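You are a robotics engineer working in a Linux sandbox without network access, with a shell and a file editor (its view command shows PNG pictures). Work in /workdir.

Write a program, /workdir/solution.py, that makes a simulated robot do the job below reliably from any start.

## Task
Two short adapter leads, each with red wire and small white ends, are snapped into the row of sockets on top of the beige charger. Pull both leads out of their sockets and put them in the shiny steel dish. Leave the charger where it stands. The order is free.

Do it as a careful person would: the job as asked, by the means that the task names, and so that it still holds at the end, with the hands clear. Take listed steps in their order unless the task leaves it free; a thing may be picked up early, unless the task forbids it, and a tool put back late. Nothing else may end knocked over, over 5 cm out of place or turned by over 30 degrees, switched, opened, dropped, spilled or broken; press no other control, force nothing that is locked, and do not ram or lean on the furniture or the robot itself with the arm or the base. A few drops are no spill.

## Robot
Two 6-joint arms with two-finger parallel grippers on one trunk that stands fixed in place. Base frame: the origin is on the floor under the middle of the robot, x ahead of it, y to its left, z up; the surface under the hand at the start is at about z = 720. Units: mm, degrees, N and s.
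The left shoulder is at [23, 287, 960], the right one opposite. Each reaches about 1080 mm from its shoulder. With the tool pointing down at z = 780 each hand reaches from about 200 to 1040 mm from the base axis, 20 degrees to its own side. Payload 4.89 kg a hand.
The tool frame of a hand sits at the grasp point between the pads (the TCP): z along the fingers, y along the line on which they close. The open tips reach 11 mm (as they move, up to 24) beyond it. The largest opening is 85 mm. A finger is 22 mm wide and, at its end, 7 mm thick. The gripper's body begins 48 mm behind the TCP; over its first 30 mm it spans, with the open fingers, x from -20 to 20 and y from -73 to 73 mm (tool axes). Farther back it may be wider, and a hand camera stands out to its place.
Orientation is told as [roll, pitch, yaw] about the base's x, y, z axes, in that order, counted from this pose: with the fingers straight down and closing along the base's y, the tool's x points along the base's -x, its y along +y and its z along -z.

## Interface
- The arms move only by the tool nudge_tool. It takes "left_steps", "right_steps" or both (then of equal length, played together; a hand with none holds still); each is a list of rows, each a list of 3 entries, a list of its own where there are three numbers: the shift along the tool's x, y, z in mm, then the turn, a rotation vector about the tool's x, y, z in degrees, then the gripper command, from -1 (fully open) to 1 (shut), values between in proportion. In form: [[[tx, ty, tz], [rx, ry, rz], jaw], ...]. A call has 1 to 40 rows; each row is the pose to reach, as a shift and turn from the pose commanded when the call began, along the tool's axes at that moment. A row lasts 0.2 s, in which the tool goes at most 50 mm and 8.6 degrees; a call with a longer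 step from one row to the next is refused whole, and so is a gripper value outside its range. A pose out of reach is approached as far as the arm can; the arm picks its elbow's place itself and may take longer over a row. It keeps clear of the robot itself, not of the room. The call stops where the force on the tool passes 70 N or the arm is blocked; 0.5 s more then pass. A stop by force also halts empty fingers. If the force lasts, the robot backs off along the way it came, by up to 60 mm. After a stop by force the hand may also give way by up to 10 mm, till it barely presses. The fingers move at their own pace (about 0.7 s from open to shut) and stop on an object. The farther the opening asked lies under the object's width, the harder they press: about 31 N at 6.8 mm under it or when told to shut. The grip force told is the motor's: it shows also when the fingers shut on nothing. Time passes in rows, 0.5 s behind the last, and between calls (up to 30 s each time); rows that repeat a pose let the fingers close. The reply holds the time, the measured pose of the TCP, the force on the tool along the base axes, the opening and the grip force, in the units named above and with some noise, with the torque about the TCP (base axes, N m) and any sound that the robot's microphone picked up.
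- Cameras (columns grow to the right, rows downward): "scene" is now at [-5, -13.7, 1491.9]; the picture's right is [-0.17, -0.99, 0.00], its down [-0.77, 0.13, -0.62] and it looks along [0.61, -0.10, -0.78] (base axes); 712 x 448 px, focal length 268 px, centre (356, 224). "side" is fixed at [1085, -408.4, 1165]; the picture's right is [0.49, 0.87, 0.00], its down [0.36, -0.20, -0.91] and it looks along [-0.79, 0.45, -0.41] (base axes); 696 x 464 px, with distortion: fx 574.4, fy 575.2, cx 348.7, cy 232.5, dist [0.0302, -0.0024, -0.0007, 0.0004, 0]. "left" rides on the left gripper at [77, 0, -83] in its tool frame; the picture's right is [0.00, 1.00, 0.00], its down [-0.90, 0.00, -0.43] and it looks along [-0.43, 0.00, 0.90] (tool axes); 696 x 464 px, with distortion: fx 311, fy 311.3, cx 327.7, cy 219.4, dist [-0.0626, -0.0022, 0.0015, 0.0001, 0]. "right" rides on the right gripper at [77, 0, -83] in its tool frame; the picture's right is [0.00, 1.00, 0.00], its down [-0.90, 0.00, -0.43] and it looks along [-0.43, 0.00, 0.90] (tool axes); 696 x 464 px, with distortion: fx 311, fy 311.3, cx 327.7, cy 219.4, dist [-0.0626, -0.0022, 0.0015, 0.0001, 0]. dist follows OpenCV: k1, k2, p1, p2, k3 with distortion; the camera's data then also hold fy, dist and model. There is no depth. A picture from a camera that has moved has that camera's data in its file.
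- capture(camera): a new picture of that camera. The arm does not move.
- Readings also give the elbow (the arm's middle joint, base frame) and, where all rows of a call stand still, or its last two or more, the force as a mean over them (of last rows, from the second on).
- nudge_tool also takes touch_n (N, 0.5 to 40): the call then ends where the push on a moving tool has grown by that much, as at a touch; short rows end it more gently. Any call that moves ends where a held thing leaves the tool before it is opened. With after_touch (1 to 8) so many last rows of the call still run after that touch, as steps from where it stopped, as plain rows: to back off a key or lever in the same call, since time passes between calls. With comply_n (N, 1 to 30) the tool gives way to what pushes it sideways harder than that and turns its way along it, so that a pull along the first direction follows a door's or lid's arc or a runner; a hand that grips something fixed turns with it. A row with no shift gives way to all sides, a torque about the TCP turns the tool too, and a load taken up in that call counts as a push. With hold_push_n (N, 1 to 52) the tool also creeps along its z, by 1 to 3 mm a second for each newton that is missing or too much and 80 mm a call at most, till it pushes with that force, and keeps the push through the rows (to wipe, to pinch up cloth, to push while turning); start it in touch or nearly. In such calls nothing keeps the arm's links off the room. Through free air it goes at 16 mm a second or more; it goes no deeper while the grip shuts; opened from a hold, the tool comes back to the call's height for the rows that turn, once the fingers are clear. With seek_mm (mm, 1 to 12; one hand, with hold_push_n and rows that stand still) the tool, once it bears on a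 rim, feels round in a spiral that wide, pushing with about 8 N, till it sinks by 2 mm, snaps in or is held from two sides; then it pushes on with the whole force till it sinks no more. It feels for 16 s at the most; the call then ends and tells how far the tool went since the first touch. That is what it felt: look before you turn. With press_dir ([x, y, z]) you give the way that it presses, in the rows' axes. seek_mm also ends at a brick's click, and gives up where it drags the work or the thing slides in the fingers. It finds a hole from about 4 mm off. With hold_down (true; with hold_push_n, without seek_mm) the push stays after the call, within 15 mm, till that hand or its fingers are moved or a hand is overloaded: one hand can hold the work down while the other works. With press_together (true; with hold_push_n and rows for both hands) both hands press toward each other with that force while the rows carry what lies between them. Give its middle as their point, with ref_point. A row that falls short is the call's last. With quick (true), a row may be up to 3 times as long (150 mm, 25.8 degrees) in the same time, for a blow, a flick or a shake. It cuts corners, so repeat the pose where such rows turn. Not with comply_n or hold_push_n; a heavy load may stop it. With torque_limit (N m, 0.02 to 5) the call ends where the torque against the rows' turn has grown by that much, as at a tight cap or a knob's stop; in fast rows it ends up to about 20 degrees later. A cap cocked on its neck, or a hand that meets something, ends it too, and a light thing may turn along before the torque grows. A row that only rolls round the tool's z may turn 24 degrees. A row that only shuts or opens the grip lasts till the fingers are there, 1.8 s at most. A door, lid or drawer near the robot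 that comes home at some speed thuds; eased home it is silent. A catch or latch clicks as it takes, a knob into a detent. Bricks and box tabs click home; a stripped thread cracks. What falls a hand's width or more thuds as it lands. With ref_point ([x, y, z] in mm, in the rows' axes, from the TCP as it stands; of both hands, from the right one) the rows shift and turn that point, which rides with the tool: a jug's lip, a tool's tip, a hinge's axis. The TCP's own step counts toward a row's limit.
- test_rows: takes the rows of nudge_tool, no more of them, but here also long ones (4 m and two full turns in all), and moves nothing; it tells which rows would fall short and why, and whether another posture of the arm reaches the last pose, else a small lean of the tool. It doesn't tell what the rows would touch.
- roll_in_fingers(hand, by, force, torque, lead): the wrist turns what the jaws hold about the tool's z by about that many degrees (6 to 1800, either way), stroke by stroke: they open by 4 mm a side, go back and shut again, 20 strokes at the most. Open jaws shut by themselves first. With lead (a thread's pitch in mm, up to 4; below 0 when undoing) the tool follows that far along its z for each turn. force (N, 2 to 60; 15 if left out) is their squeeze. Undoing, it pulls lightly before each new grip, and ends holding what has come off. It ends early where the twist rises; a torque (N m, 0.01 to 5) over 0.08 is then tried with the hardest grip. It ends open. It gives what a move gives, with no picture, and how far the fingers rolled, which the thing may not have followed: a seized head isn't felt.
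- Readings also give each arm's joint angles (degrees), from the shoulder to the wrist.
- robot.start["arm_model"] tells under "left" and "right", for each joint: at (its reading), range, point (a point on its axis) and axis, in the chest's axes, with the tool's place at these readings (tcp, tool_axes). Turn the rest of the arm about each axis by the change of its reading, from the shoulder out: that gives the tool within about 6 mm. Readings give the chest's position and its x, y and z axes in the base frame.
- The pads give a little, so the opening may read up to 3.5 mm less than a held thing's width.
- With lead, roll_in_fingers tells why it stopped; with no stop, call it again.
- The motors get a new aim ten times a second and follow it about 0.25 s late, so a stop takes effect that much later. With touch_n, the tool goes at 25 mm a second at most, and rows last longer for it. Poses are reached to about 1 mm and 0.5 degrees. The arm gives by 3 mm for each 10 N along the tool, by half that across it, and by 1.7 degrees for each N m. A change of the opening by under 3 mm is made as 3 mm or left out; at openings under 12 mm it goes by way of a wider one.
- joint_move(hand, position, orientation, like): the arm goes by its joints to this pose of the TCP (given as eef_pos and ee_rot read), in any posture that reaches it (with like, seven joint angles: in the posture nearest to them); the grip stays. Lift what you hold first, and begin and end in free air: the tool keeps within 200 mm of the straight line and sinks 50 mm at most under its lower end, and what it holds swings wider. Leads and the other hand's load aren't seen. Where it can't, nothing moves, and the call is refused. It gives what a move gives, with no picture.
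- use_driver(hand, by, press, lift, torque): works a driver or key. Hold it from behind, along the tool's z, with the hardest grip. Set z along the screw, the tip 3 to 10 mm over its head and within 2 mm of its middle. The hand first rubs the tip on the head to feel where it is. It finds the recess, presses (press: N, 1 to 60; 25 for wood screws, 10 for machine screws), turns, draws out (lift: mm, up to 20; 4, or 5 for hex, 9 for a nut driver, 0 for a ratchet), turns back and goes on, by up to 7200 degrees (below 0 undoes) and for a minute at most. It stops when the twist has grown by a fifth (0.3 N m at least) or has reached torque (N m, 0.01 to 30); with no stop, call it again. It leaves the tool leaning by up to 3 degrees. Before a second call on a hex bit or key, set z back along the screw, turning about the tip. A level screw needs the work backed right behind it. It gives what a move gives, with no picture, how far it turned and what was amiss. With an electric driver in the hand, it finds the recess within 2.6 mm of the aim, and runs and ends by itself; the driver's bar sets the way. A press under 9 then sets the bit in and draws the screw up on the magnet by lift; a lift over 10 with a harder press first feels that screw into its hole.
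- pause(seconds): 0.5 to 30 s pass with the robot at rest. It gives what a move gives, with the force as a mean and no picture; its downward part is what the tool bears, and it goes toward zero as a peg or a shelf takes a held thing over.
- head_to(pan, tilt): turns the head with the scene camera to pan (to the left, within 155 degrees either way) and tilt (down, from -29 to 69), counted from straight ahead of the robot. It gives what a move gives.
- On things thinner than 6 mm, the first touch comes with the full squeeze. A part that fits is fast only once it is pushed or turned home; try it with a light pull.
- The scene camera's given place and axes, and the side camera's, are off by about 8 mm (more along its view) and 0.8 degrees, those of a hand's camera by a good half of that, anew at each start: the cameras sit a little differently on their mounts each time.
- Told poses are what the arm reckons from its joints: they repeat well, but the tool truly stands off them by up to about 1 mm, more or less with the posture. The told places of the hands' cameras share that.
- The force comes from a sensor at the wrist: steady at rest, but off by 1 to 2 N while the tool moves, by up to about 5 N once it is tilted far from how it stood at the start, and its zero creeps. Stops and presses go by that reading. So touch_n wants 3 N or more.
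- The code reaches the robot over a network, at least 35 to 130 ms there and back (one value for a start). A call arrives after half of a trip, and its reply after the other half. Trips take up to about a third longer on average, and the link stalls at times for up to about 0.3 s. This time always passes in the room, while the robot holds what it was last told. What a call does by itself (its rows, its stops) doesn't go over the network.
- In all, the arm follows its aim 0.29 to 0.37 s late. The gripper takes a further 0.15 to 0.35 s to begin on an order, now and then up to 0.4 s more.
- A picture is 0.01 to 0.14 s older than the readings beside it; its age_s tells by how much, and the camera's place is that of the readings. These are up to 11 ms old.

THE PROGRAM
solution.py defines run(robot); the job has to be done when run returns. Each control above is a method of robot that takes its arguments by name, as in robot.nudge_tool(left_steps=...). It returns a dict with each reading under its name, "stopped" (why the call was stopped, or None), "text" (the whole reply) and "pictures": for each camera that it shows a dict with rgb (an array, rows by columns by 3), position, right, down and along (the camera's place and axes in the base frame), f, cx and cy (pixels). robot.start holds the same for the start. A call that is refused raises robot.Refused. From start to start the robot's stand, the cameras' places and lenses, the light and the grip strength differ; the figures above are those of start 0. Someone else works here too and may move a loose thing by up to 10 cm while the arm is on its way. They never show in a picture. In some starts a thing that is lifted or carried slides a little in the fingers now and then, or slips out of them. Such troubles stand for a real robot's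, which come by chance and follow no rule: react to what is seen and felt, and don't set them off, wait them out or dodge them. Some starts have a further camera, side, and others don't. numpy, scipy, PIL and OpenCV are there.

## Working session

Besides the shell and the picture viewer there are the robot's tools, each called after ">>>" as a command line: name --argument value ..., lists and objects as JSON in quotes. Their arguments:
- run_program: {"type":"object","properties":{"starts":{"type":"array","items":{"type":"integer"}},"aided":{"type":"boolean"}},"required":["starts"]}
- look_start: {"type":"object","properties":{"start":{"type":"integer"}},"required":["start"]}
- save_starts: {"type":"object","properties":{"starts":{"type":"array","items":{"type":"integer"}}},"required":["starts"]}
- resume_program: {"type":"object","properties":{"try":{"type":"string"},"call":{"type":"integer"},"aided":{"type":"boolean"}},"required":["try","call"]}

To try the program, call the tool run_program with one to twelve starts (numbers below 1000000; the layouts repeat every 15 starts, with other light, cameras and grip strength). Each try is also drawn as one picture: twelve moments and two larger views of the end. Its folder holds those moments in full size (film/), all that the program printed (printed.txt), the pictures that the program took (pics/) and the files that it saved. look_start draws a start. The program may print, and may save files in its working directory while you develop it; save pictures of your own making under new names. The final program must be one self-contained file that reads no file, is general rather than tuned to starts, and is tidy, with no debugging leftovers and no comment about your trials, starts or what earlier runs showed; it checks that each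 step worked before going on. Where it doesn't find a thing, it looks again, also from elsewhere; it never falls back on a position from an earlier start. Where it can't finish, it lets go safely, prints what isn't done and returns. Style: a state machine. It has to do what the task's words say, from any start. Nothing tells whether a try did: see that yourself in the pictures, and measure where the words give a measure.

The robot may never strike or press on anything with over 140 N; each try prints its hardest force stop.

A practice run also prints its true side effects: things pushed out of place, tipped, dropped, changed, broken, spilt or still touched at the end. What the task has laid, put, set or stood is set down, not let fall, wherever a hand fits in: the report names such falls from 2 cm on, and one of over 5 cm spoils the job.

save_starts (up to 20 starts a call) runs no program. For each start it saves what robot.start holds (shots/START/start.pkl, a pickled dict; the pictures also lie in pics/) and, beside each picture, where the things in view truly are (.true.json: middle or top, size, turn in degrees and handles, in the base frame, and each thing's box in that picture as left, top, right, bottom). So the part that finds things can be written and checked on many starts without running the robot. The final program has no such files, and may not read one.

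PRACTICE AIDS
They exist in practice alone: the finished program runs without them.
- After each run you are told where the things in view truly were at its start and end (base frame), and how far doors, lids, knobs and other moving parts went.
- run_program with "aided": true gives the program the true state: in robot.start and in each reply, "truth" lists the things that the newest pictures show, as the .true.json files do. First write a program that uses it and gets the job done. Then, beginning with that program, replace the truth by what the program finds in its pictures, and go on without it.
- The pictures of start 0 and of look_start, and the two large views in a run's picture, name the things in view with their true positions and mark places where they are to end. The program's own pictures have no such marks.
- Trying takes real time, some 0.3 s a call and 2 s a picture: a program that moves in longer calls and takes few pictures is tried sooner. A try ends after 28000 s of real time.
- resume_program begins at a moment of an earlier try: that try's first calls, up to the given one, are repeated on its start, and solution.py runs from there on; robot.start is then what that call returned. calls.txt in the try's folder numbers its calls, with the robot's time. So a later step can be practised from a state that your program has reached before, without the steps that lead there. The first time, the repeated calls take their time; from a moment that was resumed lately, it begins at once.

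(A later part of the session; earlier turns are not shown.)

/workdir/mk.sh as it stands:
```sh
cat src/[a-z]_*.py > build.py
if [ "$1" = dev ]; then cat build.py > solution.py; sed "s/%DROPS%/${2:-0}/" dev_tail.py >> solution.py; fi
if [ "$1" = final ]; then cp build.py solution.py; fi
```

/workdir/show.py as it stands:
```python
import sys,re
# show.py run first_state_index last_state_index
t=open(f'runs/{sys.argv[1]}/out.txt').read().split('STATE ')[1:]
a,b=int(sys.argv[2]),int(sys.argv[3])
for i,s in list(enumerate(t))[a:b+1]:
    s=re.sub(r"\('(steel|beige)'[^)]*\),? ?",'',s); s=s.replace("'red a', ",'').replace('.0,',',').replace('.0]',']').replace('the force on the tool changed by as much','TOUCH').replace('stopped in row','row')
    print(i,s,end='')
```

>>> run_program --starts '[30,31,32,33,34,35,36,37]' --aided true

```text
start 30: the program ran to its end; ended at 331 s after 165 calls; force stops 0; side effects: none; picture: runs/024_start30/film.png
truly, at the start (base frame, mm): red adapter lead middle [396.0, 39.0, 758.0], turned -90.0 degrees; steel parts dish middle [555.0, -235.0, 741.0], turned -90.0 degrees; red adapter lead middle [396.0, 97.0, 756.0], turned -90.0 degrees; battery box catch middle [727.0, -515.0, 799.0], turned to 0.0 degrees (shut 0.0, open 90.0); grey wash bowl middle [713.0, -285.0, 747.0], turned -90.0 degrees; cross screwdriver middle [605.0, -480.0, 735.0], turned -92.0 degrees; hex key middle [550.0, -380.0, 722.0], turned 0.0 degrees; nut driver middle [650.0, -485.0, 735.0], turned -87.0 degrees; battery box lid middle [808.0, -517.0, 792.0], turned to -0.0 degrees (shut 0.0, open 105.0); orange flight battery middle [551.0, 198.0, 733.0], turned 1.0 degrees; purple flight battery middle [551.0, 132.0, 733.0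], turned -4.0 degrees; green flight battery middle [551.0, 263.0, 733.0], turned -2.0 degrees; orange left-hand propeller middle [842.0, -341.0, 728.0], turned -90.0 degrees; six-port charger charge key middle [435.0, 92.0, 746.0], slid to -0.0 (shut 0.0, open 2.0); green steel battery box middle [804.0, -518.0, 757.0], turned -92.0 degrees; grey spares box middle [848.0, -299.0, 732.0], turned -90.0 degrees
truly, at the end (base frame, mm): red adapter lead middle [570.0, -258.0, 737.0], turned 179.0 degrees; steel parts dish middle [555.0, -235.0, 741.0], turned -90.0 degrees; red adapter lead middle [546.0, -204.0, 737.0], turned 149.0 degrees; pliers middle [517.0, -532.0, 728.0], turned -85.0 degrees; sponge middle [535.0, 450.0, 736.0]; mug middle [535.0, 560.0, 767.0], turned 30.0 degrees; blue flight battery middle [551.0, 329.0, 733.0], turned 3.0 degrees; cross screwdriver middle [605.0, -480.0, 735.0], turned -92.0 degrees; hex key middle [550.0, -380.0, 722.0], turned 0.0 degrees; green flight battery middle [551.0, 263.0, 733.0], turned -2.0 degrees; water bottle middle [535.0, 680.0, 826.0], turned -90.0 degrees; nut driver middle [650.0, -485.0, 735.0], turned -87.0 degrees; battery box catch middle [727.0, -515.0, 799.0], turned to 0.0 degrees (shut 0.0, open 90.0); blue battery lead middle [623.0, 339.0, 728.0]; power supply plug middle [662.0, 391.0, 724.0], turned -164.0 degrees; orange flight battery middle [551.0, 198.0, 733.0], turned 1.0 degrees
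truly, parts that move: battery box catch turns from 0 (shut) to 90 (open) degrees: 0 at the start, 0 to 0 on the way, 0 at the end; battery box lid turns from 0 (shut) to 105 (open) degrees: -0 at the start, -0 to -0 on the way, -0 at the end; six-port charger charge key slides from 0 (shut) to 2 (open) mm: -0 at the start, -0 to -0 on the way, -0 at the end; six-port charger store key slides from 0 (shut) to 2 (open) mm: -0 at the start, -0 to -0 on the way, -0 at the end; six-port charger port one slides from 0 (shut) to 0 (open) mm: -0 at the start, -0 to -0 on the way, -0 at the end; six-port charger port four slides from 0 (shut) to 0 (open) mm: -0 at the start, -0 to -0 on the way, -0 at the end; six-port charger port three slides from 0 (shut) to 0 (open) mm: -0 at the start, -0 to -0 on the way, -0 at the end; six-port charger port five slides from 0 (shut) to 0 (open) mm: -0 at the start, -0 to -0 on the way, -0 at the end
SURV INSP COUN INSP STRA HOLD PULL INSP STRA HOLD PULL INSP SEAR PICK CARR SEAR PICK CARR AIM SET_ COUN INSP STRA HOLD PULL CARR AIM SET_ COUN BACK 331.0
Both leads lie in the steel dish.

start 31: the program ran to its end; ended at 330 s after 173 calls; force stops 0; side effects: none; picture: runs/024_start31/film.png
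truly, at the start (base frame, mm): red adapter lead middle [446.0, 139.0, 758.0], turned -90.0 degrees; steel parts dish middle [605.0, -135.0, 741.0], turned -90.0 degrees; red adapter lead middle [446.0, 197.0, 756.0], turned -90.0 degrees; hex key middle [600.0, -280.0, 722.0], turned 0.0 degrees; kitchen scale tare button middle [581.0, -1.0, 739.0], slid to -0.0 (shut 0.0, open 2.0); orange flight battery middle [601.0, 298.0, 733.0], turned 1.0 degrees; purple flight battery middle [601.0, 232.0, 733.0], turned -4.0 degrees; green flight battery middle [601.0, 362.0, 733.0], turned -2.0 degrees; grey wash bowl middle [763.0, -185.0, 747.0], turned -90.0 degrees; blue flight battery middle [601.0, 428.0, 733.0], turned 3.0 degrees; beige six-port charger middle [470.0, 150.0, 733.0], turned -90.0 degrees; orange battery lead middle [681.0, 306.0, 728.0]; cross screwdriver middle [655.0, -380.0, 735.0], turned -92.0 degrees; purple battery lead middle [681.0, 233.0, 728.0]; green battery lead middle [674.0, 366.0, 728.0]; pliers middle [567.0, -432.0, 728.0], turned -85.0 degrees
truly, at the end (base frame, mm): red adapter lead middle [624.0, -163.0, 738.0], turned -163.0 degrees; steel parts dish middle [605.0, -135.0, 741.0], turned -90.0 degrees; red adapter lead middle [595.0, -117.0, 738.0], turned 170.0 degrees; pliers middle [567.0, -432.0, 728.0], turned -85.0 degrees; blue flight battery middle [601.0, 428.0, 733.0], turned 3.0 degrees; green flight battery middle [601.0, 362.0, 733.0], turned -2.0 degrees; sponge middle [585.0, 550.0, 736.0]; orange flight battery middle [601.0, 298.0, 733.0], turned 1.0 degrees; mug middle [585.0, 660.0, 767.0], turned 30.0 degrees; six-port charger port two middle [455.0, 177.0, 746.0], slid to -0.0 (shut 0.0, open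 0.0); blue battery lead middle [673.0, 438.0, 728.0]; purple flight battery middle [601.0, 232.0, 733.0], turned -4.0 degrees; blue lens cloth middle [558.0, -852.0, 881.0], its own corners [[457.0, -772.0, 882.0], [476.0, -948.0, 881.0], [653.0, -930.0, 882.0], [634.0, -754.0, 881.0]], 100% lying open; cross screwdriver middle [655.0, -380.0, 735.0], turned -92.0 degrees; green battery lead middle [674.0, 366.0, 728.0]; six-port charger port three middle [455.0, 159.0, 746.0], slid to -0.0 (shut 0.0, open 0.0)
truly, parts that move: kitchen scale tare button slides from 0 (shut) to 2 (open) mm: -0 at the start, -0 to -0 on the way, -0 at the end; six-port charger power inlet slides from 0 (shut) to 0 (open) mm: -0 at the start, -0 to -0 on the way, -0 at the end; six-port charger store key slides from 0 (shut) to 2 (open) mm: -0 at the start, -0 to -0 on the way, -0 at the end; six-port charger charge key slides from 0 (shut) to 2 (open) mm: -0 at the start, -0 to -0 on the way, -0 at the end; six-port charger port three slides from 0 (shut) to 0 (open) mm: -0 at the start, -0 to -0 on the way, -0 at the end; six-port charger port two slides from 0 (shut) to 0 (open) mm: -0 at the start, -0 to -0 on the way, -0 at the end; six-port charger port five slides from 0 (shut) to 0 (open) mm: -0 at the start, -0 to -0 on the way, -0 at the end; six-port charger port six slides from 0 (shut) to 0 (open) mm: -0 at the start, -0 to -0 on the way, -0 at the end
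SURV INSP COUN INSP STRA HOLD PULL SEAR PICK CARR SEAR PICK CARR AIM SET_ COUN INSP STRA HOLD PULL INSP SEAR PICK CARR SEAR PICK CARR AIM SET_ COUN BACK 329.9
Both leads lie in the steel dish.

start 32: the program ran to its end; ended at 363 s after 173 calls; force stops 0; side effects: red adapter lead was let fall 3 cm into its place; picture: runs/024_start32/film.png
truly, at the start (base frame, mm): red adapter lead middle [446.0, 89.0, 758.0], turned -90.0 degrees; steel parts dish middle [605.0, -185.0, 741.0], turned -90.0 degrees; red adapter lead middle [446.0, 147.0, 756.0], turned -90.0 degrees; orange battery lead middle [681.0, 256.0, 728.0]; orange battery plug middle [744.0, 251.0, 724.0], turned -102.0 degrees; green battery lead middle [674.0, 316.0, 728.0]; green battery plug middle [737.0, 308.0, 724.0], turned -105.0 degrees; purple battery lead middle [681.0, 183.0, 728.0]; orange flight battery middle [601.0, 248.0, 733.0], turned 1.0 degrees; purple battery plug middle [743.0, 172.0, 724.0], turned -107.0 degrees; green flight battery middle [601.0, 312.0, 733.0], turned -2.0 degrees; purple flight battery middle [601.0, 182.0, 733.0], turned -4.0 degrees; blue battery lead middle [673.0, 388.0, 728.0]; grey wash bowl middle [763.0, -235.0, 747.0], turned -90.0 degrees; blue battery plug middle [737.0, 386.0, 724.0], turned -100.0 degrees; blue flight battery middle [601.0, 378.0, 733.0], turned 3.0 degrees
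truly, at the end (base frame, mm): red adapter lead middle [618.0, -206.0, 737.0], turned -178.0 degrees; steel parts dish middle [605.0, -185.0, 741.0], turned -90.0 degrees; red adapter lead middle [586.0, -136.0, 738.0], turned 100.0 degrees; pliers middle [567.0, -482.0, 728.0], turned -85.0 degrees; sponge middle [585.0, 500.0, 736.0]; blue flight battery middle [601.0, 378.0, 733.0], turned 3.0 degrees; mug middle [585.0, 610.0, 767.0], turned 30.0 degrees; green flight battery middle [601.0, 312.0, 733.0], turned -2.0 degrees; lid middle [585.0, 730.0, 930.0], turned -90.0 degrees; cross screwdriver middle [655.0, -430.0, 735.0], turned -92.0 degrees; orange flight battery middle [601.0, 248.0, 733.0], turned 1.0 degrees; hex key middle [600.0, -330.0, 722.0], turned 0.0 degrees; blue battery lead middle [673.0, 388.0, 728.0]; nut driver middle [700.0, -435.0, 735.0], turned -87.0 degrees; green battery lead middle [674.0, 316.0, 728.0]; battery box catch middle [777.0, -465.0, 799.0], turned to 0.0 degrees (shut 0.0, open 90.0)
truly, parts that move: six-port charger store key slides from 0 (shut) to 2 (open) mm: -0 at the start, -0 to -0 on the way, -0 at the end; six-port charger charge key slides from 0 (shut) to 2 (open) mm: -0 at the start, -0 to -0 on the way, -0 at the end; six-port charger port three slides from 0 (shut) to 0 (open) mm: -0 at the start, -0 to -0 on the way, -0 at the end; six-port charger port four slides from 0 (shut) to 0 (open) mm: -0 at the start, -0 to -0 on the way, -0 at the end; six-port charger port two slides from 0 (shut) to 0 (open) mm: -0 at the start, -0 to -0 on the way, -0 at the end; six-port charger port five slides from 0 (shut) to 0 (open) mm: -0 at the start, -0 to -0 on the way, -0 at the end; six-port charger port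 six slides from 0 (shut) to 0 (open) mm: -0 at the start, -0 to -0 on the way, -0 at the end; six-port charger power inlet slides from 0 (shut) to 0 (open) mm: -0 at the start, -0 to -0 on the way, -0 at the end
SURV INSP COUN INSP STRA HOLD PULL INSP STRA HOLD PULL CARR SEAR PICK CARR AIM SET_ COUN INSP STRA HOLD PULL INSP STRA HOLD PULL CARR AIM SET_ COUN BACK 363.1
Both leads lie in the steel dish.

start 33: the program ran to its end; ended at 374 s after 199 calls; force stops 0; side effects: none; picture: runs/024_start33/film.png
truly, at the start (base frame, mm): red adapter lead middle [396.0, 39.0, 758.0], turned -90.0 degrees; steel parts dish middle [555.0, -235.0, 741.0], turned -90.0 degrees; red adapter lead middle [396.0, 97.0, 756.0], turned -90.0 degrees; hex key middle [550.0, -380.0, 722.0], turned 0.0 degrees; cross screwdriver middle [605.0, -480.0, 735.0], turned -92.0 degrees; grey wash bowl middle [713.0, -285.0, 747.0], turned -90.0 degrees; battery box catch middle [727.0, -515.0, 799.0], turned to 0.0 degrees (shut 0.0, open 90.0); nut driver middle [650.0, -485.0, 735.0], turned -87.0 degrees; pliers middle [517.0, -532.0, 728.0], turned -85.0 degrees; purple flight battery middle [551.0, 132.0, 733.0], turned -4.0 degrees; orange flight battery middle [551.0, 198.0, 733.0], turned 1.0 degrees; purple battery lead middle [631.0, 133.0, 728.0]; orange battery lead middle [631.0, 206.0, 728.0]; green flight battery middle [551.0, 262.0, 733.0], turned -2.0 degrees; kitchen scale tare button middle [531.0, -101.0, 739.0], slid to -0.0 (shut 0.0, open 2.0); green battery lead middle [624.0, 266.0, 728.0]
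truly, at the end (base frame, mm): red adapter lead middle [565.0, -258.0, 737.0], turned -180.0 degrees; steel parts dish middle [555.0, -235.0, 741.0], turned -90.0 degrees; red adapter lead middle [545.0, -206.0, 737.0], turned 149.0 degrees; pliers middle [517.0, -532.0, 728.0], turned -85.0 degrees; lid middle [535.0, 680.0, 930.0], turned -90.0 degrees; sponge middle [535.0, 450.0, 736.0]; mug middle [535.0, 560.0, 767.0], turned 30.0 degrees; blue flight battery middle [551.0, 328.0, 733.0], turned 3.0 degrees; cross screwdriver middle [605.0, -480.0, 735.0], turned -92.0 degrees; hex key middle [550.0, -380.0, 722.0], turned 0.0 degrees; water bottle middle [535.0, 680.0, 826.0], turned -90.0 degrees; green flight battery middle [551.0, 262.0, 733.0], turned -2.0 degrees; nut driver middle [650.0, -485.0, 735.0], turned -87.0 degrees; battery box catch middle [727.0, -515.0, 799.0], turned to 0.0 degrees (shut 0.0, open 90.0); blue battery lead middle [623.0, 338.0, 728.0]; power supply plug middle [662.0, 391.0, 724.0], turned -164.0 degrees
truly, parts that move: battery box catch turns from 0 (shut) to 90 (open) degrees: 0 at the start, 0 to 0 on the way, 0 at the end; kitchen scale tare button slides from 0 (shut) to 2 (open) mm: -0 at the start, -0 to -0 on the way, -0 at the end; six-port charger charge key slides from 0 (shut) to 2 (open) mm: -0 at the start, -0 to -0 on the way, -0 at the end; six-port charger store key slides from 0 (shut) to 2 (open) mm: -0 at the start, -0 to -0 on the way, -0 at the end; six-port charger port three slides from 0 (shut) to 0 (open) mm: -0 at the start, -0 to -0 on the way, -0 at the end; six-port charger port two slides from 0 (shut) to 0 (open) mm: -0 at the start, -0 to -0 on the way, -0 at the end; six-port charger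 port five slides from 0 (shut) to 0 (open) mm: -0 at the start, -0 to -0 on the way, -0 at the end; six-port charger port six slides from 0 (shut) to 0 (open) mm: -0 at the start, -0 to -0 on the way, -0 at the end
SURV INSP COUN INSP STRA HOLD PULL INSP SEAR PICK CARR SEAR PICK CARR SEAR PICK CARR SEAR PICK INSP COUN SEAR PICK CARR AIM SET_ COUN INSP STRA HOLD PULL CARR AIM SET_ COUN BACK 374.4
Both leads lie in the steel dish.

start 34: the program ran to its end; ended at 375 s after 189 calls; force stops 0; side effects: red adapter lead was let fall 3 cm into its place; picture: runs/024_start34/film.png
truly, at the start (base frame, mm): red adapter lead middle [446.0, 139.0, 758.0], turned -90.0 degrees; steel parts dish middle [605.0, -135.0, 741.0], turned -90.0 degrees; red adapter lead middle [446.0, 197.0, 756.0], turned -90.0 degrees; green flight battery middle [601.0, 362.0, 733.0], turned -2.0 degrees; orange flight battery middle [601.0, 298.0, 733.0], turned 1.0 degrees; blue flight battery middle [601.0, 428.0, 733.0], turned 3.0 degrees; six-port charger charge key middle [485.0, 192.0, 746.0], slid to -0.0 (shut 0.0, open 2.0); six-port charger port one middle [455.0, 195.0, 746.0], slid to -0.0 (shut 0.0, open 0.0); purple flight battery middle [601.0, 232.0, 733.0], turned -4.0 degrees; grey wash bowl middle [763.0, -185.0, 747.0], turned -90.0 degrees; six-port charger port two middle [455.0, 177.0, 746.0], slid to -0.0 (shut 0.0, open 0.0); six-port charger store key middle [485.0, 172.0, 746.0], slid to -0.0 (shut 0.0, open 2.0); six-port charger port three middle [455.0, 159.0, 746.0], slid to -0.0 (shut 0.0, open 0.0); green battery lead middle [674.0, 366.0, 728.0]; battery box catch middle [777.0, -415.0, 799.0], turned to 0.0 degrees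 (shut 0.0, open 90.0); hex key middle [600.0, -280.0, 722.0], turned 0.0 degrees
truly, at the end (base frame, mm): red adapter lead middle [609.0, -160.0, 738.0], turned -95.0 degrees; steel parts dish middle [605.0, -135.0, 741.0], turned -90.0 degrees; red adapter lead middle [592.0, -85.0, 738.0], turned 82.0 degrees; pliers middle [567.0, -432.0, 728.0], turned -85.0 degrees; blue flight battery middle [601.0, 428.0, 733.0], turned 3.0 degrees; green flight battery middle [601.0, 362.0, 733.0], turned -2.0 degrees; sponge middle [585.0, 550.0, 736.0]; orange flight battery middle [601.0, 298.0, 733.0], turned 1.0 degrees; mug middle [585.0, 660.0, 767.0], turned 30.0 degrees; blue battery lead middle [673.0, 438.0, 728.0]; purple flight battery middle [601.0, 232.0, 733.0], turned -4.0 degrees; blue lens cloth middle [558.0, -852.0, 881.0], its own corners [[457.0, -772.0, 882.0], [476.0, -948.0, 881.0], [653.0, -930.0, 882.0], [634.0, -754.0, 881.0]], 100% lying open; cross screwdriver middle [655.0, -380.0, 735.0], turned -92.0 degrees; green battery lead middle [674.0, 366.0, 728.0]; nut driver middle [700.0, -385.0, 735.0], turned -87.0 degrees; beige six-port charger middle [470.0, 150.0, 733.0], turned -90.0 degrees
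truly, parts that move: six-port charger charge key slides from 0 (shut) to 2 (open) mm: -0 at the start, -0 to -0 on the way, -0 at the end; six-port charger port one slides from 0 (shut) to 0 (open) mm: -0 at the start, -0 to -0 on the way, -0 at the end; six-port charger port two slides from 0 (shut) to 0 (open) mm: -0 at the start, -0 to -0 on the way, -0 at the end; six-port charger store key slides from 0 (shut) to 2 (open) mm: -0 at the start, -0 to -0 on the way, -0 at the end; six-port charger port three slides from 0 (shut) to 0 (open) mm: -0 at the start, -0 to -0 on the way, -0 at the end; battery box catch turns from 0 (shut) to 90 (open) degrees: 0 at the start, 0 to 0 on the way, 0 at the end; six-port charger port five slides from 0 (shut) to 0 (open) mm: -0 at the start, -0 to -0 on the way, -0 at the end; six-port charger port six slides from 0 (shut) to 0 (open) mm: -0 at the start, -0 to -0 on the way, -0 at the end
SURV INSP COUN INSP STRA HOLD PULL INSP SEAR PICK CARR SEAR PICK CARR AIM SET_ COUN INSP STRA HOLD PULL INSP STRA HOLD PULL INSP STRA HOLD PULL CARR AIM SET_ COUN BACK 374.7
Both leads lie in the steel dish.

start 35: the program ran to its end; ended at 351 s after 181 calls; force stops 0; side effects: none; picture: runs/024_start35/film.png
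truly, at the start (base frame, mm): red adapter lead middle [446.0, 89.0, 758.0], turned -90.0 degrees; steel parts dish middle [605.0, -185.0, 741.0], turned -90.0 degrees; red adapter lead middle [446.0, 147.0, 756.0], turned -90.0 degrees; green battery lead middle [674.0, 316.0, 728.0]; green flight battery middle [601.0, 312.0, 733.0], turned -2.0 degrees; blue battery lead middle [673.0, 388.0, 728.0]; orange battery lead middle [681.0, 256.0, 728.0]; green battery plug middle [737.0, 308.0, 724.0], turned -105.0 degrees; blue flight battery middle [601.0, 378.0, 733.0], turned 3.0 degrees; orange flight battery middle [601.0, 248.0, 733.0], turned 1.0 degrees; blue battery plug middle [737.0, 386.0, 724.0], turned -100.0 degrees; orange battery plug middle [744.0, 251.0, 724.0], turned -102.0 degrees; power supply plug middle [712.0, 441.0, 724.0], turned -164.0 degrees; purple battery lead middle [681.0, 183.0, 728.0]; purple flight battery middle [601.0, 182.0, 733.0], turned -4.0 degrees; broken yellow propeller middle [791.0, 428.0, 723.0], turned -90.0 degrees
truly, at the end (base frame, mm): red adapter lead middle [628.0, -198.0, 737.0], turned 179.0 degrees; steel parts dish middle [605.0, -185.0, 741.0], turned -90.0 degrees; red adapter lead middle [575.0, -147.0, 737.0], turned 167.0 degrees; pliers middle [567.0, -482.0, 728.0], turned -85.0 degrees; sponge middle [585.0, 500.0, 736.0]; blue flight battery middle [601.0, 378.0, 733.0], turned 3.0 degrees; mug middle [585.0, 610.0, 767.0], turned 30.0 degrees; green flight battery middle [601.0, 312.0, 733.0], turned -2.0 degrees; lid middle [585.0, 730.0, 930.0], turned -90.0 degrees; cross screwdriver middle [655.0, -430.0, 735.0], turned -92.0 degrees; orange flight battery middle [601.0, 248.0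, 733.0], turned 1.0 degrees; hex key middle [600.0, -330.0, 722.0], turned 0.0 degrees; blue battery lead middle [673.0, 388.0, 728.0]; nut driver middle [700.0, -435.0, 735.0], turned -87.0 degrees; green battery lead middle [674.0, 316.0, 728.0]; battery box catch middle [777.0, -465.0, 799.0], turned to 0.0 degrees (shut 0.0, open 90.0)
truly, parts that move: six-port charger store key slides from 0 (shut) to 2 (open) mm: -0 at the start, -0 to -0 on the way, -0 at the end; six-port charger charge key slides from 0 (shut) to 2 (open) mm: -0 at the start, -0 to -0 on the way, -0 at the end; six-port charger port three slides from 0 (shut) to 0 (open) mm: -0 at the start, -0 to -0 on the way, -0 at the end; six-port charger port two slides from 0 (shut) to 0 (open) mm: -0 at the start, -0 to -0 on the way, -0 at the end; six-port charger port five slides from 0 (shut) to 0 (open) mm: -0 at the start, -0 to -0 on the way, -0 at the end; six-port charger port six slides from 0 (shut) to 0 (open) mm: -0 at the start, -0 to -0 on the way, -0 at the end; six-port charger power inlet slides from 0 (shut) to 0 (open) mm: -0 at the start, -0 to -0 on the way, -0 at the end; kitchen scale tare button slides from 0 (shut) to 2 (open) mm: -0 at the start, -0 to -0 on the way, -0 at the end
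SURV INSP COUN INSP STRA HOLD PULL CARR SEAR PICK CARR SEAR PICK CARR COUN SEAR PICK CARR COUN SEAR PICK CARR COUN INSP STRA HOLD PULL CARR AIM SET_ COUN BACK 350.6
Both leads lie in the steel dish.

start 36: the program ran to its end; ended at 390 s after 197 calls; force stops 0; side effects: none; picture: runs/024_start36/film.png
truly, at the start (base frame, mm): red adapter lead middle [396.0, 39.0, 758.0], turned -90.0 degrees; steel parts dish middle [555.0, -235.0, 741.0], turned -90.0 degrees; red adapter lead middle [396.0, 97.0, 756.0], turned -90.0 degrees; orange flight battery middle [551.0, 198.0, 733.0], turned 1.0 degrees; orange battery lead middle [631.0, 206.0, 728.0]; green flight battery middle [551.0, 262.0, 733.0], turned -2.0 degrees; grey wash bowl middle [713.0, -285.0, 747.0], turned -90.0 degrees; green battery lead middle [624.0, 266.0, 728.0]; purple flight battery middle [551.0, 132.0, 733.0], turned -4.0 degrees; purple battery lead middle [631.0, 133.0, 728.0]; battery box catch middle [727.0, -515.0, 799.0], turned to 0.0 degrees (shut 0.0, open 90.0); orange battery plug middle [694.0, 201.0, 724.0], turned -102.0 degrees; green battery plug middle [687.0, 258.0, 724.0], turned -105.0 degrees; blue flight battery middle [551.0, 328.0, 733.0], turned 3.0 degrees; purple battery plug middle [693.0, 122.0, 724.0], turned -107.0 degrees; blue battery lead middle [623.0, 338.0, 728.0]
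truly, at the end (base frame, mm): red adapter lead middle [566.0, -262.0, 737.0], turned -176.0 degrees; steel parts dish middle [555.0, -235.0, 741.0], turned -90.0 degrees; red adapter lead middle [546.0, -205.0, 737.0], turned 149.0 degrees; pliers middle [517.0, -532.0, 728.0], turned -85.0 degrees; sponge middle [535.0, 450.0, 736.0]; mug middle [535.0, 560.0, 767.0], turned 30.0 degrees; blue flight battery middle [551.0, 328.0, 733.0], turned 3.0 degrees; cross screwdriver middle [605.0, -480.0, 735.0], turned -92.0 degrees; hex key middle [550.0, -380.0, 722.0], turned 0.0 degrees; green flight battery middle [551.0, 262.0, 733.0], turned -2.0 degrees; nut driver middle [650.0, -485.0, 735.0], turned -87.0 degrees; battery box catch middle [727.0, -515.0, 799.0], turned to 0.0 degrees (shut 0.0, open 90.0); blue battery lead middle [623.0, 338.0, 728.0]; power supply plug middle [662.0, 391.0, 724.0], turned -164.0 degrees; orange flight battery middle [551.0, 198.0, 733.0], turned 1.0 degrees; green battery lead middle [624.0, 266.0, 728.0]
truly, parts that move: battery box catch turns from 0 (shut) to 90 (open) degrees: 0 at the start, 0 to 0 on the way, 0 at the end; six-port charger store key slides from 0 (shut) to 2 (open) mm: -0 at the start, -0 to -0 on the way, -0 at the end; six-port charger port three slides from 0 (shut) to 0 (open) mm: -0 at the start, -0 to -0 on the way, -0 at the end; six-port charger charge key slides from 0 (shut) to 2 (open) mm: -0 at the start, -0 to -0 on the way, -0 at the end; six-port charger port five slides from 0 (shut) to 0 (open) mm: -0 at the start, -0 to -0 on the way, -0 at the end; six-port charger port two slides from 0 (shut) to 0 (open) mm: -0 at the start, -0 to -0 on the way, -0 at the end; six-port charger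 port six slides from 0 (shut) to 0 (open) mm: -0 at the start, -0 to -0 on the way, -0 at the end; six-port charger power inlet slides from 0 (shut) to 0 (open) mm: -0 at the start, -0 to -0 on the way, -0 at the end
SURV INSP COUN INSP STRA HOLD PULL INSP STRA HOLD PULL INSP STRA HOLD PULL INSP STRA HOLD PULL INSP SEAR PICK CARR AIM SET_ COUN INSP STRA HOLD PULL CARR AIM SET_ COUN BACK 389.8
Both leads lie in the steel dish.

start 37: the program ran to its end; ended at 343 s after 177 calls; force stops 0; side effects: none; picture: runs/024_start37/film.png
truly, at the start (base frame, mm): red adapter lead middle [446.0, 139.0, 758.0], turned -90.0 degrees; steel parts dish middle [605.0, -135.0, 741.0], turned -90.0 degrees; red adapter lead middle [446.0, 197.0, 756.0], turned -90.0 degrees; green battery lead middle [674.0, 366.0, 728.0]; green battery plug middle [737.0, 358.0, 724.0], turned -105.0 degrees; orange battery lead middle [681.0, 306.0, 728.0]; blue battery lead middle [673.0, 438.0, 728.0]; green flight battery middle [601.0, 362.0, 733.0], turned -2.0 degrees; blue battery plug middle [737.0, 436.0, 724.0], turned -100.0 degrees; orange battery plug middle [744.0, 301.0, 724.0], turned -102.0 degrees; blue flight battery middle [601.0, 428.0, 733.0], turned 3.0 degrees; orange flight battery middle [601.0, 298.0, 733.0], turned 1.0 degrees; kitchen scale tare button middle [581.0, -1.0, 739.0], slid to -0.0 (shut 0.0, open 2.0); power supply plug middle [713.0, 491.0, 724.0], turned -164.0 degrees; purple battery lead middle [681.0, 233.0, 728.0]; purple battery plug middle [743.0, 222.0, 724.0], turned -107.0 degrees
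truly, at the end (base frame, mm): red adapter lead middle [615.0, -162.0, 737.0], turned -175.0 degrees; steel parts dish middle [605.0, -135.0, 741.0], turned -90.0 degrees; red adapter lead middle [585.0, -96.0, 737.0], turned 149.0 degrees; pliers middle [567.0, -432.0, 728.0], turned -85.0 degrees; blue flight battery middle [601.0, 428.0, 733.0], turned 3.0 degrees; green flight battery middle [601.0, 362.0, 733.0], turned -2.0 degrees; sponge middle [585.0, 550.0, 736.0]; orange flight battery middle [601.0, 298.0, 733.0], turned 1.0 degrees; mug middle [585.0, 660.0, 767.0], turned 30.0 degrees; blue battery lead middle [673.0, 438.0, 728.0]; purple flight battery middle [601.0, 232.0, 733.0], turned -4.0 degrees; blue lens cloth middle [558.0, -852.0, 881.0], its own corners [[457.0, -772.0, 882.0], [476.0, -948.0, 881.0], [653.0, -930.0, 882.0], [634.0, -754.0, 881.0]], 100% lying open; cross screwdriver middle [655.0, -380.0, 735.0], turned -92.0 degrees; green battery lead middle [674.0, 366.0, 728.0]; six-port charger port four middle [455.0, 141.0, 746.0], slid to -0.0 (shut 0.0, open 0.0); nut driver middle [700.0, -385.0, 735.0], turned -87.0 degrees
truly, parts that move: kitchen scale tare button slides from 0 (shut) to 2 (open) mm: -0 at the start, -0 to -0 on the way, -0 at the end; six-port charger store key slides from 0 (shut) to 2 (open) mm: -0 at the start, -0 to -0 on the way, -0 at the end; six-port charger charge key slides from 0 (shut) to 2 (open) mm: -0 at the start, -0 to -0 on the way, -0 at the end; six-port charger port three slides from 0 (shut) to 0 (open) mm: -0 at the start, -0 to -0 on the way, -0 at the end; six-port charger port two slides from 0 (shut) to 0 (open) mm: -0 at the start, -0 to -0 on the way, -0 at the end; six-port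 charger port five slides from 0 (shut) to 0 (open) mm: -0 at the start, -0 to -0 on the way, -0 at the end; six-port charger port six slides from 0 (shut) to 0 (open) mm: -0 at the start, -0 to -0 on the way, -0 at the end; six-port charger power inlet slides from 0 (shut) to 0 (open) mm: -0 at the start, -0 to -0 on the way, -0 at the end
SURV INSP COUN INSP STRA HOLD PULL CARR COUN SEAR PICK CARR SEAR PICK CARR SEAR PICK CARR SEAR PICK CARR COUN INSP STRA HOLD PULL CARR AIM SET_ COUN BACK 342.7
Both leads lie in the steel dish.
```

```bash
cd /workdir && for r in 024_start32 024_start34; do echo == $r; grep -A3 "STATE SET_DOWN" runs/$r/out.txt | cut -c1-130; done; grep -c INJECT runs/024_*/out.txt; sh mk.sh final; cmp solution.py v/final_v2.py && echo same; grep -n -i "truth\|spy\|open(\|pickle\|start [0-9]\|trial" solution.py
```

```text
== 024_start32
STATE SET_DOWN left charger [470.9, 101.2, 0.0] dish [ 605.5 -184.5] plugged [-9.0] cand [343.315625  22.2125  ]
  INJECT 2 12
  92 t=191.0 left [604.9, -157.7, 790.6] [0.2, 0.0, 0.0] F=[0.0, 0.8, 0.9] w=0.0 
  93 t=193.6 left [604.7, -158.0, 767.9] [0.2, 0.0, 0.0] F=[0.1, 0.0, 0.3] w=0.0 
--
STATE SET_DOWN right charger [468.3, 100.3, -2.8] dish [ 604.  -184.5] plugged [] cand [343.315625  22.2125  ]
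  165 t=346.7 right [617.7, -203.0, 768.4] [-0.3, -0.3, -0.2] F=[-0.3, 0.5, -0.3] w=6.7 
  166 t=349.9 right [617.4, -202.7, 758.4] [-0.3, -0.3, -0.2] F=[0.0, 0.4, 0.7] w=6.7 stopped in row 13 (right hand): the force on
  167 t=352.5 right [617.4, -202.7, 758.4] [-0.3, -0.3, -0.2] F=[0.1, 0.1, 0.3] w=26.0 
== 024_start34
STATE SET_DOWN left charger [469.2, 149.6, -0.4] dish [ 604. -135.] plugged [-9.0] cand [387.74378698  21.14497041]
  INJECT 1 12
  84 t=162.9 left [603.9, -110.6, 793.7] [-0.2, -0.4, 0.5] F=[0.9, -0.4, -0.1] w=0.0 
  85 t=165.6 left [604.1, -110.3, 767.9] [-0.2, -0.4, 0.5] F=[0.8, -0.2, 0.1] w=0.0 
--
STATE SET_DOWN right charger [469.4, 149.5, 0.0] dish [ 604. -135.] plugged [] cand [387.74378698  21.14497041]
  181 t=359.1 right [604.5, -158.3, 768.9] [0.0, -0.1, 0.2] F=[0.3, -0.4, 0.4] w=6.7 
  182 t=362.2 right [604.4, -158.4, 758.8] [0.0, -0.2, 0.2] F=[0.5, -0.4, 0.5] w=6.7 stopped in row 12 (right hand): the force on 
  183 t=364.7 right [604.4, -158.4, 758.8] [0.0, -0.2, 0.2] F=[0.1, -0.3, 0.3] w=26.0 
runs/024_start30/out.txt:4
runs/024_start31/out.txt:3
runs/024_start32/out.txt:4
runs/024_start33/out.txt:4
runs/024_start34/out.txt:4
runs/024_start35/out.txt:4
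runs/024_start36/out.txt:4
runs/024_start37/out.txt:4
same
```

```bash
cd /workdir && for r in runs/024_*; do echo $r $(grep -o "'beige', [^)]*" $r/out.txt | cut -d' ' -f2- | uniq | tr '\n' '|'); done; python show.py 024_start32 18 25 | cut -c1-150
```

```text
runs/024_start30 [420.0, 50.0, 733.0], -90.0, 0|[419.0, 51.0, 733.0], -77.0, 0|
runs/024_start31 [470.0, 150.0, 733.0], -90.0, 0|
runs/024_start32 [470.0, 100.0, 733.0], -90.0, 0|[468.0, 100.0, 733.0], -93.0, 0|
runs/024_start33 [420.0, 50.0, 733.0], -90.0, 0|
runs/024_start34 [470.0, 150.0, 733.0], -90.0, 0|
runs/024_start35 [470.0, 100.0, 733.0], -90.0, 0|
runs/024_start36 [420.0, 50.0, 733.0], -90.0, 0|[422.0, 49.0, 733.0], -91.0, 0|
runs/024_start37 [470.0, 150.0, 733.0], -90.0, 0|
18 INSPECT right charger [470.9, 101.2, 0] dish [ 605.5 -181.5] plugged [-9] cand [343.315625  22.2125  ]
  100 t=206.4 left [625.8, -184.7, 899.8] [-0.2, 0, 0.1] F=[-0.3, 0.5, 0.3] w=85.1 
  101 t=211.2 left [432.1, 430.3, 1001.7] [0, 0, 0] F=[-0.2, -0.5, -0.3] w=85.1 
  102 t=216.1 right [496.4, 100.8, 899.9] [-0.1, 0, -0.1] F=[-0.4, 0, 0.2] w=85.1 
  CAP 103 right [([446, 89, 758], -90, 0), ([586, -136, 738], 100, 33), ]
  104 t=219.7 right [483.9, 80.9, 815.2] [-0.2, 0.1, -50.1] F=[-0.3, 0.3, 0.3] w=85.1 
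  CAP 105 right [([446, 89, 758], -90, 0), ([586, -136, 738], 100, 33), ]
  106 t=224.8 right [486.9, 119.3, 815.1] [0, 0, 49.8] F=[-0.2, -0.3, -0.6] w=85.1 
  CAP 107 right [([446, 89, 758], -90, 0), ([586, -136, 738], 100, 33), ]
  108 t=228.4 right [495, 100.5, 815.2] [0, 0, -0.1] F=[-0.2, 0.7, -0.4] w=85.1 
  CAP 109 right [([446, 89, 758], -90, 0), ([586, -136, 738], 100, 33), ]
  110 t=230.7 right [495.9, 100.5, 815.2] [0, 0, -0.5] F=[-0.6, 0.3, -0.1] w=85.1 
  CAP 111 right [([446, 89, 758], -90, 0), ([586, -136, 738], 100, 33), ]
19 STRADDLE right charger [470.6, 100.4, -0.4] dish [ 605.5 -181.5] plugged [-9] cand [343.315625  22.2125  ]
  112 t=233.2 right [495.7, 91.2, 815] [0, 0, -0.5] F=[-0.3, 1, -0.2] w=85.1 
  CAP 113 right [([446, 89, 758], -90, 0), ([586, -136, 738], 100, 33), ]
  114 t=236.1 right [443.1, 88.5, 798] [0, -0.4, 10.7] F=[-0.4, 0.5, 0.1] w=22.1 
  115 t=238.1 right [443.2, 88.6, 798] [0, -0.4, 10.6] F=[-0.5, 0.6, -0.1] w=22.1 
  CAP 116 right [([446, 89, 758], -90, 0), ([586, -136, 738], 100, 33), ]
  117 t=239.9 right [442.8, 89.6, 776.5] [0.1, 0.1, 11.1] F=[-0.4, 0, 0.3] w=22.1 
  118 t=242.5 right [443, 89.9, 771.1] [0, 0.1, 11.1] F=[-0.3, 0.6, 1.4] w=22.1 row 10 (right hand): the force on the tool changed by as mu
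  119 t=243.7 right [442.7, 89.4, 773.3] [0.1, 0.1, 11.1] F=[-0.3, 0.4, -0.2] w=22.1 
20 HOLD right charger [470.5, 100.4, -0.3] dish [ 605.5 -181.5] plugged [-9] cand [343.315625  22.2125  ]
  120 t=247.3 left [469.9, 334.2, 875.9] [0, 0, 89.5] F=[0, 0.5, 0.6] w=0.0 
  121 t=249.9 left [469.6, 228.7, 823.3] [0, 54.9, 90.2] F=[-1.6, 0.5, 0.5] w=0.0 
  122 t=252.0 left [468.2, 147.1, 778.9] [0.1, 55.2, 89.6] F=[-1.2, -0.5, 0.8] w=0.0 
  123 t=255.5 left [468.3, 147.1, 768.3] [0.1, 55.3, 89.6] F=[-0.9, -1.2, 0.7] w=0.0 row 15 (left hand): the force on the tool changed by as muc
  124 t=257.5 left [468.3, 147.5, 768] [-0.1, 56.2, 89.4] F=[-4.9, -1.7, 25.4] w=0.0 
21 PULL right charger [470.5, 100.4, -0.3] dish [ 605.5 -181.5] plugged [-9] cand [343.315625  22.2125  ]
  125 t=260.1 right [442.2, 89.5, 773.6] [0.1, 0, 11.1] F=[-0.5, 0.6, -0.5] w=6.7  heard: pop
  INJECT 13 16
  127 t=267.5 right [442.7, 89.2, 786.8] [0, -0.1, 11.1] F=[1.1, -0.6, 1] w=7.3 
  128 t=268.8 right [440.9, 89.7, 786.6] [0.1, 0.1, 11.1] F=[-2.8, 0.3, 1.2] w=7.3 row 3 (right hand): the force on the tool changed by as muc
The lead did not come away in the fingers.
  129 t=271.2 right [441.4, 89.6, 786.2] [0.1, 0.1, 11.1] F=[-0.4, 0.2, -0.5] w=22.1 
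  130 t=273.2 left [468, 146.5, 786.8] [0.1, 55.3, 89.6] F=[-1.3, -1, -0.3] w=0.0 
  131 t=274.8 left [469.2, 227.4, 823.3] [0, 54.9, 89.6] F=[-0.6, -0.6, 0.5] w=0.0 
  132 t=277.4 left [469.9, 334.3, 876.2] [-0.2, 0, 89.8] F=[-0.3, -0.7, 0.5] w=0.0 
  133 t=278.6 left [469.9, 334.4, 899.9] [-0.2, 0, 89.8] F=[-0.2, -0.1, 0.1] w=0.0 
  134 t=282.2 left [430.2, 430.1, 1000.2] [-0.2, 0.1, 0.1] F=[0, -0.2, 0.4] w=85.1 
22 INSPECT right charger [470.5, 100.4, -0.3] dish [ 605.5 -181.5] plugged [-9] cand [343.315625  22.2125  ]
  135 t=283.5 right [441.3, 89.4, 815] [0.1, 0.1, 11.1] F=[0, 0.6, -0.9] w=22.1 
  136 t=285.6 right [495.7, 100.3, 815.3] [0, -0.1, -0.1] F=[-0.7, 0.1, -0.1] w=84.8 
  CAP 137 right [([443, 89, 758], -87, 6), ([586, -136, 738], 100, 33), ]
23 STRADDLE right charger [468.3, 100.5, -2.8] dish [ 605.5 -181.5] plugged [-9] cand [343.315625  22.2125  ]
  138 t=287.8 right [493.1, 90.7, 815] [0, -0.1, -2.8] F=[-0.2, 1.3, -0.2] w=84.8 
  CAP 139 right [([443, 89, 758], -87, 6), ([586, -136, 738], 100, 33), ]
  140 t=290.7 right [440.1, 88.7, 798.7] [0.1, 0.1, 13.8] F=[0, 0.3, -0.3] w=22.1 
  141 t=292.7 right [440.2, 88.7, 798.7] [0.1, 0.1, 13.8] F=[0.3, 0.2, -0.4] w=22.1 
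  CAP 142 right [([443, 89, 758], -87, 6), ([586, -136, 738], 100, 33), ]
  143 t=294.5 right [440.3, 88.8, 776] [0.1, 0.1, 13.8] F=[0.2, 0.2, 0.1] w=22.1 
  144 t=297.0 right [440.3, 89, 771.3] [0, 0.1, 13.8] F=[0.3, 0.3, 1] w=22.1 row 9 (right hand): the force on the tool changed by as muc
  145 t=298.2 right [440.3, 88.9, 773.2] [0.1, 0.1, 13.8] F=[-0.3, 0.4, -0.4] w=22.1 
24 HOLD right charger [468.3, 100.3, -2.8] dish [ 605.5 -181.5] plugged [-9] cand [343.315625  22.2125  ]
  146 t=301.8 left [477.2, 333.7, 876.2] [0.1, 0, 87.2] F=[-0.9, 0.7, 0.5] w=0.0 
  147 t=304.4 left [473.4, 228.4, 822.9] [-0.1, 55.2, 87.1] F=[-1.3, -0.9, 0.5] w=0.0 
  148 t=306.7 left [468.1, 147, 778.6] [0.1, 54.8, 87.3] F=[-1.3, -0.4, 0.4] w=0.0 
  149 t=310.0 left [468.6, 146.8, 768.6] [0.1, 54.7, 87.3] F=[-0.8, -1.1, 1.1] w=0.0 row 13 (left hand): the force on the tool changed by as muc
  150 t=312.0 left [468.7, 147.1, 768.3] [0, 55.5, 87.2] F=[-4.9, 0.3, 24.2] w=0.0 
25 PULL right charger [468.3, 100.3, -2.8] dish [ 605.5 -181.5] plugged [-9] cand [343.315625  22.2125  ]
  151 t=314.6 right [439.6, 88.9, 774] [0, 0.1, 13.8] F=[-0.6, 0, -0.5] w=6.7 
  152 t=318.4 right [440.4, 88.4, 787.3] [0.1, 0.1, 13.8] F=[-0.5, 0.8, -0.7] w=6.7 
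  153 t=321.4 right [393.5, 91.3, 788.5] [0.1, 0.1, 13.8] F=[0.2, 0.3, -0.7] w=6.7 
  154 t=323.1 right [393.9, 91.4, 767.8] [0.1, 0.1, 13.8] F=[-0.4, 0.1, -0.2] w=6.7 
  155 t=325.1 left [468.2, 147.1, 785.8] [0.2, 54.7, 87.3] F=[-1.4, -1.2, 0] w=0.0 
  156 t=326.7 left [472.3, 227.6, 823] [-0.1, 55.3, 87.2] F=[-1.1, -0.6, 0.2] w=0.0 
  157 t=329.3 left [477.7, 333.9, 876.1] [-0.3, 0, 87.2] F=[0.1, -0.1, 0.6] w=0.0 
  158 t=330.5 left [477, 333.9, 900.3] [-0.3, 0, 87.2] F=[0, 0.6, 0.2] w=0.0 
  159 t=334.1 left [431, 429.6, 999.8] [0.1, 0.1, 0.1] F=[-0.5, 0.1, 0.8] w=85.1 
```

```bash
cd /workdir && grep -n "beige" runs/024_start30/out.txt | sed -E "s/\('steel'[^)]*\),? ?//" | cut -c1-200 | sed -n 8,18p; python show.py 024_start30 6 11 | cut -c1-150
```

```text
31:  CAP 25 left [('red a', [396.0, 39.0, 758.0], -90.0, 0), ('red a', [396.0, 97.0, 756.0], -90.0, 0), ('beige', [420.0, 50.0, 733.0], -90.0, 0)]
55:  CAP 45 left [('red a', [396.0, 39.0, 758.0], -90.0, 0), ('red a', [396.0, 98.0, 756.0], -93.0, 6), ('beige', [420.0, 50.0, 733.0], -90.0, 0)]
58:  CAP 47 left [('red a', [396.0, 39.0, 758.0], -90.0, 0), ('red a', [396.0, 98.0, 756.0], -93.0, 6), ('beige', [420.0, 50.0, 733.0], -90.0, 0)]
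61:  CAP 50 left [('red a', [396.0, 39.0, 758.0], -90.0, 0), ('red a', [396.0, 98.0, 756.0], -93.0, 6), ('beige', [420.0, 50.0, 733.0], -90.0, 0)]
87:  CAP 72 left [('red a', [397.0, 35.0, 758.0], -77.0, 0), ('red a', [275.0, 125.0, 724.0], 16.0, 88), ('beige', [419.0, 51.0, 733.0], -77.0, 0)]
91:  CAP 75 left [('red a', [397.0, 35.0, 758.0], -77.0, 0), ('red a', [275.0, 125.0, 724.0], 16.0, 88), ('beige', [419.0, 51.0, 733.0], -77.0, 0)]
93:  CAP 77 left [('red a', [397.0, 35.0, 758.0], -77.0, 0), ('red a', [275.0, 125.0, 724.0], 16.0, 88), ('beige', [419.0, 51.0, 733.0], -77.0, 0)]
96:  CAP 79 left [('red a', [397.0, 35.0, 758.0], -77.0, 0), ('red a', [275.0, 125.0, 724.0], 16.0, 88), ('beige', [419.0, 51.0, 733.0], -77.0, 0)]
98:  CAP 81 left [('red a', [397.0, 35.0, 758.0], -77.0, 0), ('red a', [275.0, 125.0, 724.0], 16.0, 88), ('beige', [419.0, 51.0, 733.0], -77.0, 0)]
115:  CAP 95 left [('red a', [397.0, 35.0, 758.0], -77.0, 0), ('red a', [352.0, -52.0, 723.0], 142.0, 84), ('beige', [419.0, 51.0, 733.0], -77.0, 0)]
118:  CAP 97 left [('red a', [397.0, 35.0, 758.0], -77.0, 0), ('red a', [352.0, -52.0, 723.0], 142.0, 84), ('beige', [419.0, 51.0, 733.0], -77.0, 0)]
6 PULL left charger [421.1, 51.1, 0.6] dish [ 556. -234.] plugged [45, -9] cand None
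  34 t=66.7 left [392.4, 98.2, 773.1] [0.5, -0.2, -10] F=[-0.6, -1.3, 0.6] w=6.7 
  INJECT 9 16
  36 t=73.0 left [393, 98.5, 782.3] [0.4, -0.2, -10] F=[-0.4, -1.1, -0.3] w=7.2 
The lead did not come away in the fingers.
  37 t=75.3 left [392.5, 98.5, 782.1] [0.4, -0.2, -10] F=[-0.1, -0.3, 0.1] w=22.0 
  38 t=77.3 right [427, 39.5, 783.3] [0, 54.9, -89.5] F=[2, 0.2, -1.5] w=0.0 
  39 t=78.8 right [428.3, -40.2, 822.9] [0.1, 55.2, -89.5] F=[1.1, 0, -1] w=0.0 
  40 t=81.4 right [429.6, -146.8, 875.6] [0, 0.2, -89.5] F=[-0.2, -0.8, -0.5] w=0.0 
  41 t=82.5 right [429.7, -146.8, 900] [0, 0.2, -89.5] F=[-0.1, -0.3, -0.4] w=0.0 
  42 t=86.1 right [451.8, -519.9, 1001.3] [-0.3, -0.1, 0] F=[0.1, -0.4, 0.4] w=85.3 
7 INSPECT left charger [421.1, 51.1, 0.6] dish [ 556. -234.] plugged [45, -9] cand None
  43 t=87.2 left [393, 98.5, 815] [0.4, -0.2, -10] F=[0.2, 0.1, -0.2] w=22.0 
  44 t=88.8 left [445.8, 51.4, 814.7] [0.3, 0.2, 0.5] F=[0.1, 0.6, -0.3] w=85.3 
  CAP 45 left [([396, 39, 758], -90, 0), ([396, 98, 756], -93, 6), ]
8 STRADDLE left charger [420.9, 50.8, 0.5] dish [ 556. -234.] plugged [45, -9] cand None
  46 t=91.2 left [445.2, 95.8, 815.5] [-0.4, -0.3, 0.5] F=[0, -0.2, 0.4] w=85.3 
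  CAP 47 left [([396, 39, 758], -90, 0), ([396, 98, 756], -93, 6), ]
  48 t=94.0 left [394.3, 99.2, 799.2] [0.3, 0.4, -13.7] F=[0.2, -0.3, 0.2] w=22.3 
  49 t=95.9 left [394.4, 99.3, 799.1] [0.3, 0.4, -13.7] F=[0.1, -0.3, 0.1] w=22.3 
  CAP 50 left [([396, 39, 758], -90, 0), ([396, 98, 756], -93, 6), ]
  51 t=97.6 left [392.8, 98.4, 775.5] [-0.1, -0.2, -13.7] F=[0.2, -0.2, 0.4] w=22.3 
  52 t=100.0 left [392.6, 98.4, 770.4] [-0.2, -0.1, -13.7] F=[-0.1, 0, 0.5] w=22.3 row 9 (left hand): TOUCH
  53 t=101.1 left [392.6, 98.4, 772.4] [-0.1, -0.2, -13.7] F=[-0.1, 0.8, 0.4] w=22.3 
9 HOLD left charger [421.2, 51.1, 0.6] dish [ 556. -234.] plugged [45, -9] cand None
  54 t=104.7 right [429.3, -146.4, 875.5] [-0.3, -0.2, -89.3] F=[0.4, -0.9, 0.2] w=0.0 
  55 t=107.2 right [428.4, -40.8, 823.3] [0.6, 55.1, -88.9] F=[1.9, -0.1, -1] w=0.0 
  56 t=109.2 right [427.4, 40.1, 778.7] [-0.4, 55, -90.1] F=[2.6, 0.6, -0.9] w=0.0 
  57 t=112.8 right [427.3, 39.8, 767.7] [-0.4, 55.1, -90.1] F=[2.4, 0.6, -0.5] w=0.0 row 15 (right hand): the force on the tool changed by as mu
  58 t=114.7 right [427.1, 39.4, 767.3] [0.3, 56.1, -89.4] F=[-0.2, -2.4, 25.3] w=0.0 
10 PULL left charger [421.2, 51.1, 0.6] dish [ 556. -234.] plugged [45, -9] cand None
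  59 t=117.3 left [392.1, 98.3, 772.9] [-0.1, -0.2, -13.7] F=[-0.2, 1.8, 0.3] w=6.7 
  INJECT 15 16
  61 t=125.0 left [391.7, 98.3, 786.7] [-0.1, -0.3, -13.7] F=[0.7, 0.1, -0.1] w=7.2 
  INJECT 8 11
  63 t=131.1 left [351.6, 98.2, 787.1] [-0.1, -0.3, -13.7] F=[0.3, -0.1, 0.2] w=0.0 
The lead did not come away in the fingers.
  64 t=133.4 left [351.4, 98.2, 787.3] [-0.1, -0.4, -13.7] F=[0.3, -0.1, 0.4] w=22.0 
  65 t=135.3 right [427.7, 40.4, 783.3] [-0.1, 55.1, -89.8] F=[1.5, -0.4, -1.3] w=0.0 
  66 t=136.9 right [427.7, -39.3, 823.2] [0.1, 54.8, -89.4] F=[2.1, 0.8, -1.2] w=0.0 
  67 t=139.4 right [430, -147.9, 875.4] [-0.2, 0.3, -89.3] F=[0.2, -0.7, -0.4] w=0.0 
  68 t=140.6 right [430, -148, 900.4] [-0.2, 0.3, -89.3] F=[0.1, -0.3, -0.5] w=0.0 
  69 t=144.1 right [449.6, -519.1, 1000.3] [-0.1, -0.2, 0.1] F=[0.5, 0, 0.2] w=85.3 
11 INSPECT left charger [421.2, 51.1, 0.6] dish [ 556. -234.] plugged [45, -9] cand None
  70 t=145.3 left [351.7, 98.4, 814.5] [-0.1, -0.4, -13.8] F=[0.1, 0.1, -0.5] w=22.0 
  71 t=147.0 left [446.3, 50.6, 814.4] [0.1, 0.1, 0.6] F=[-0.6, 0.1, -0.1] w=85.3 
  CAP 72 left [([397, 35, 758], -77, 0), ([275, 125, 724], 16, 88), ]
```

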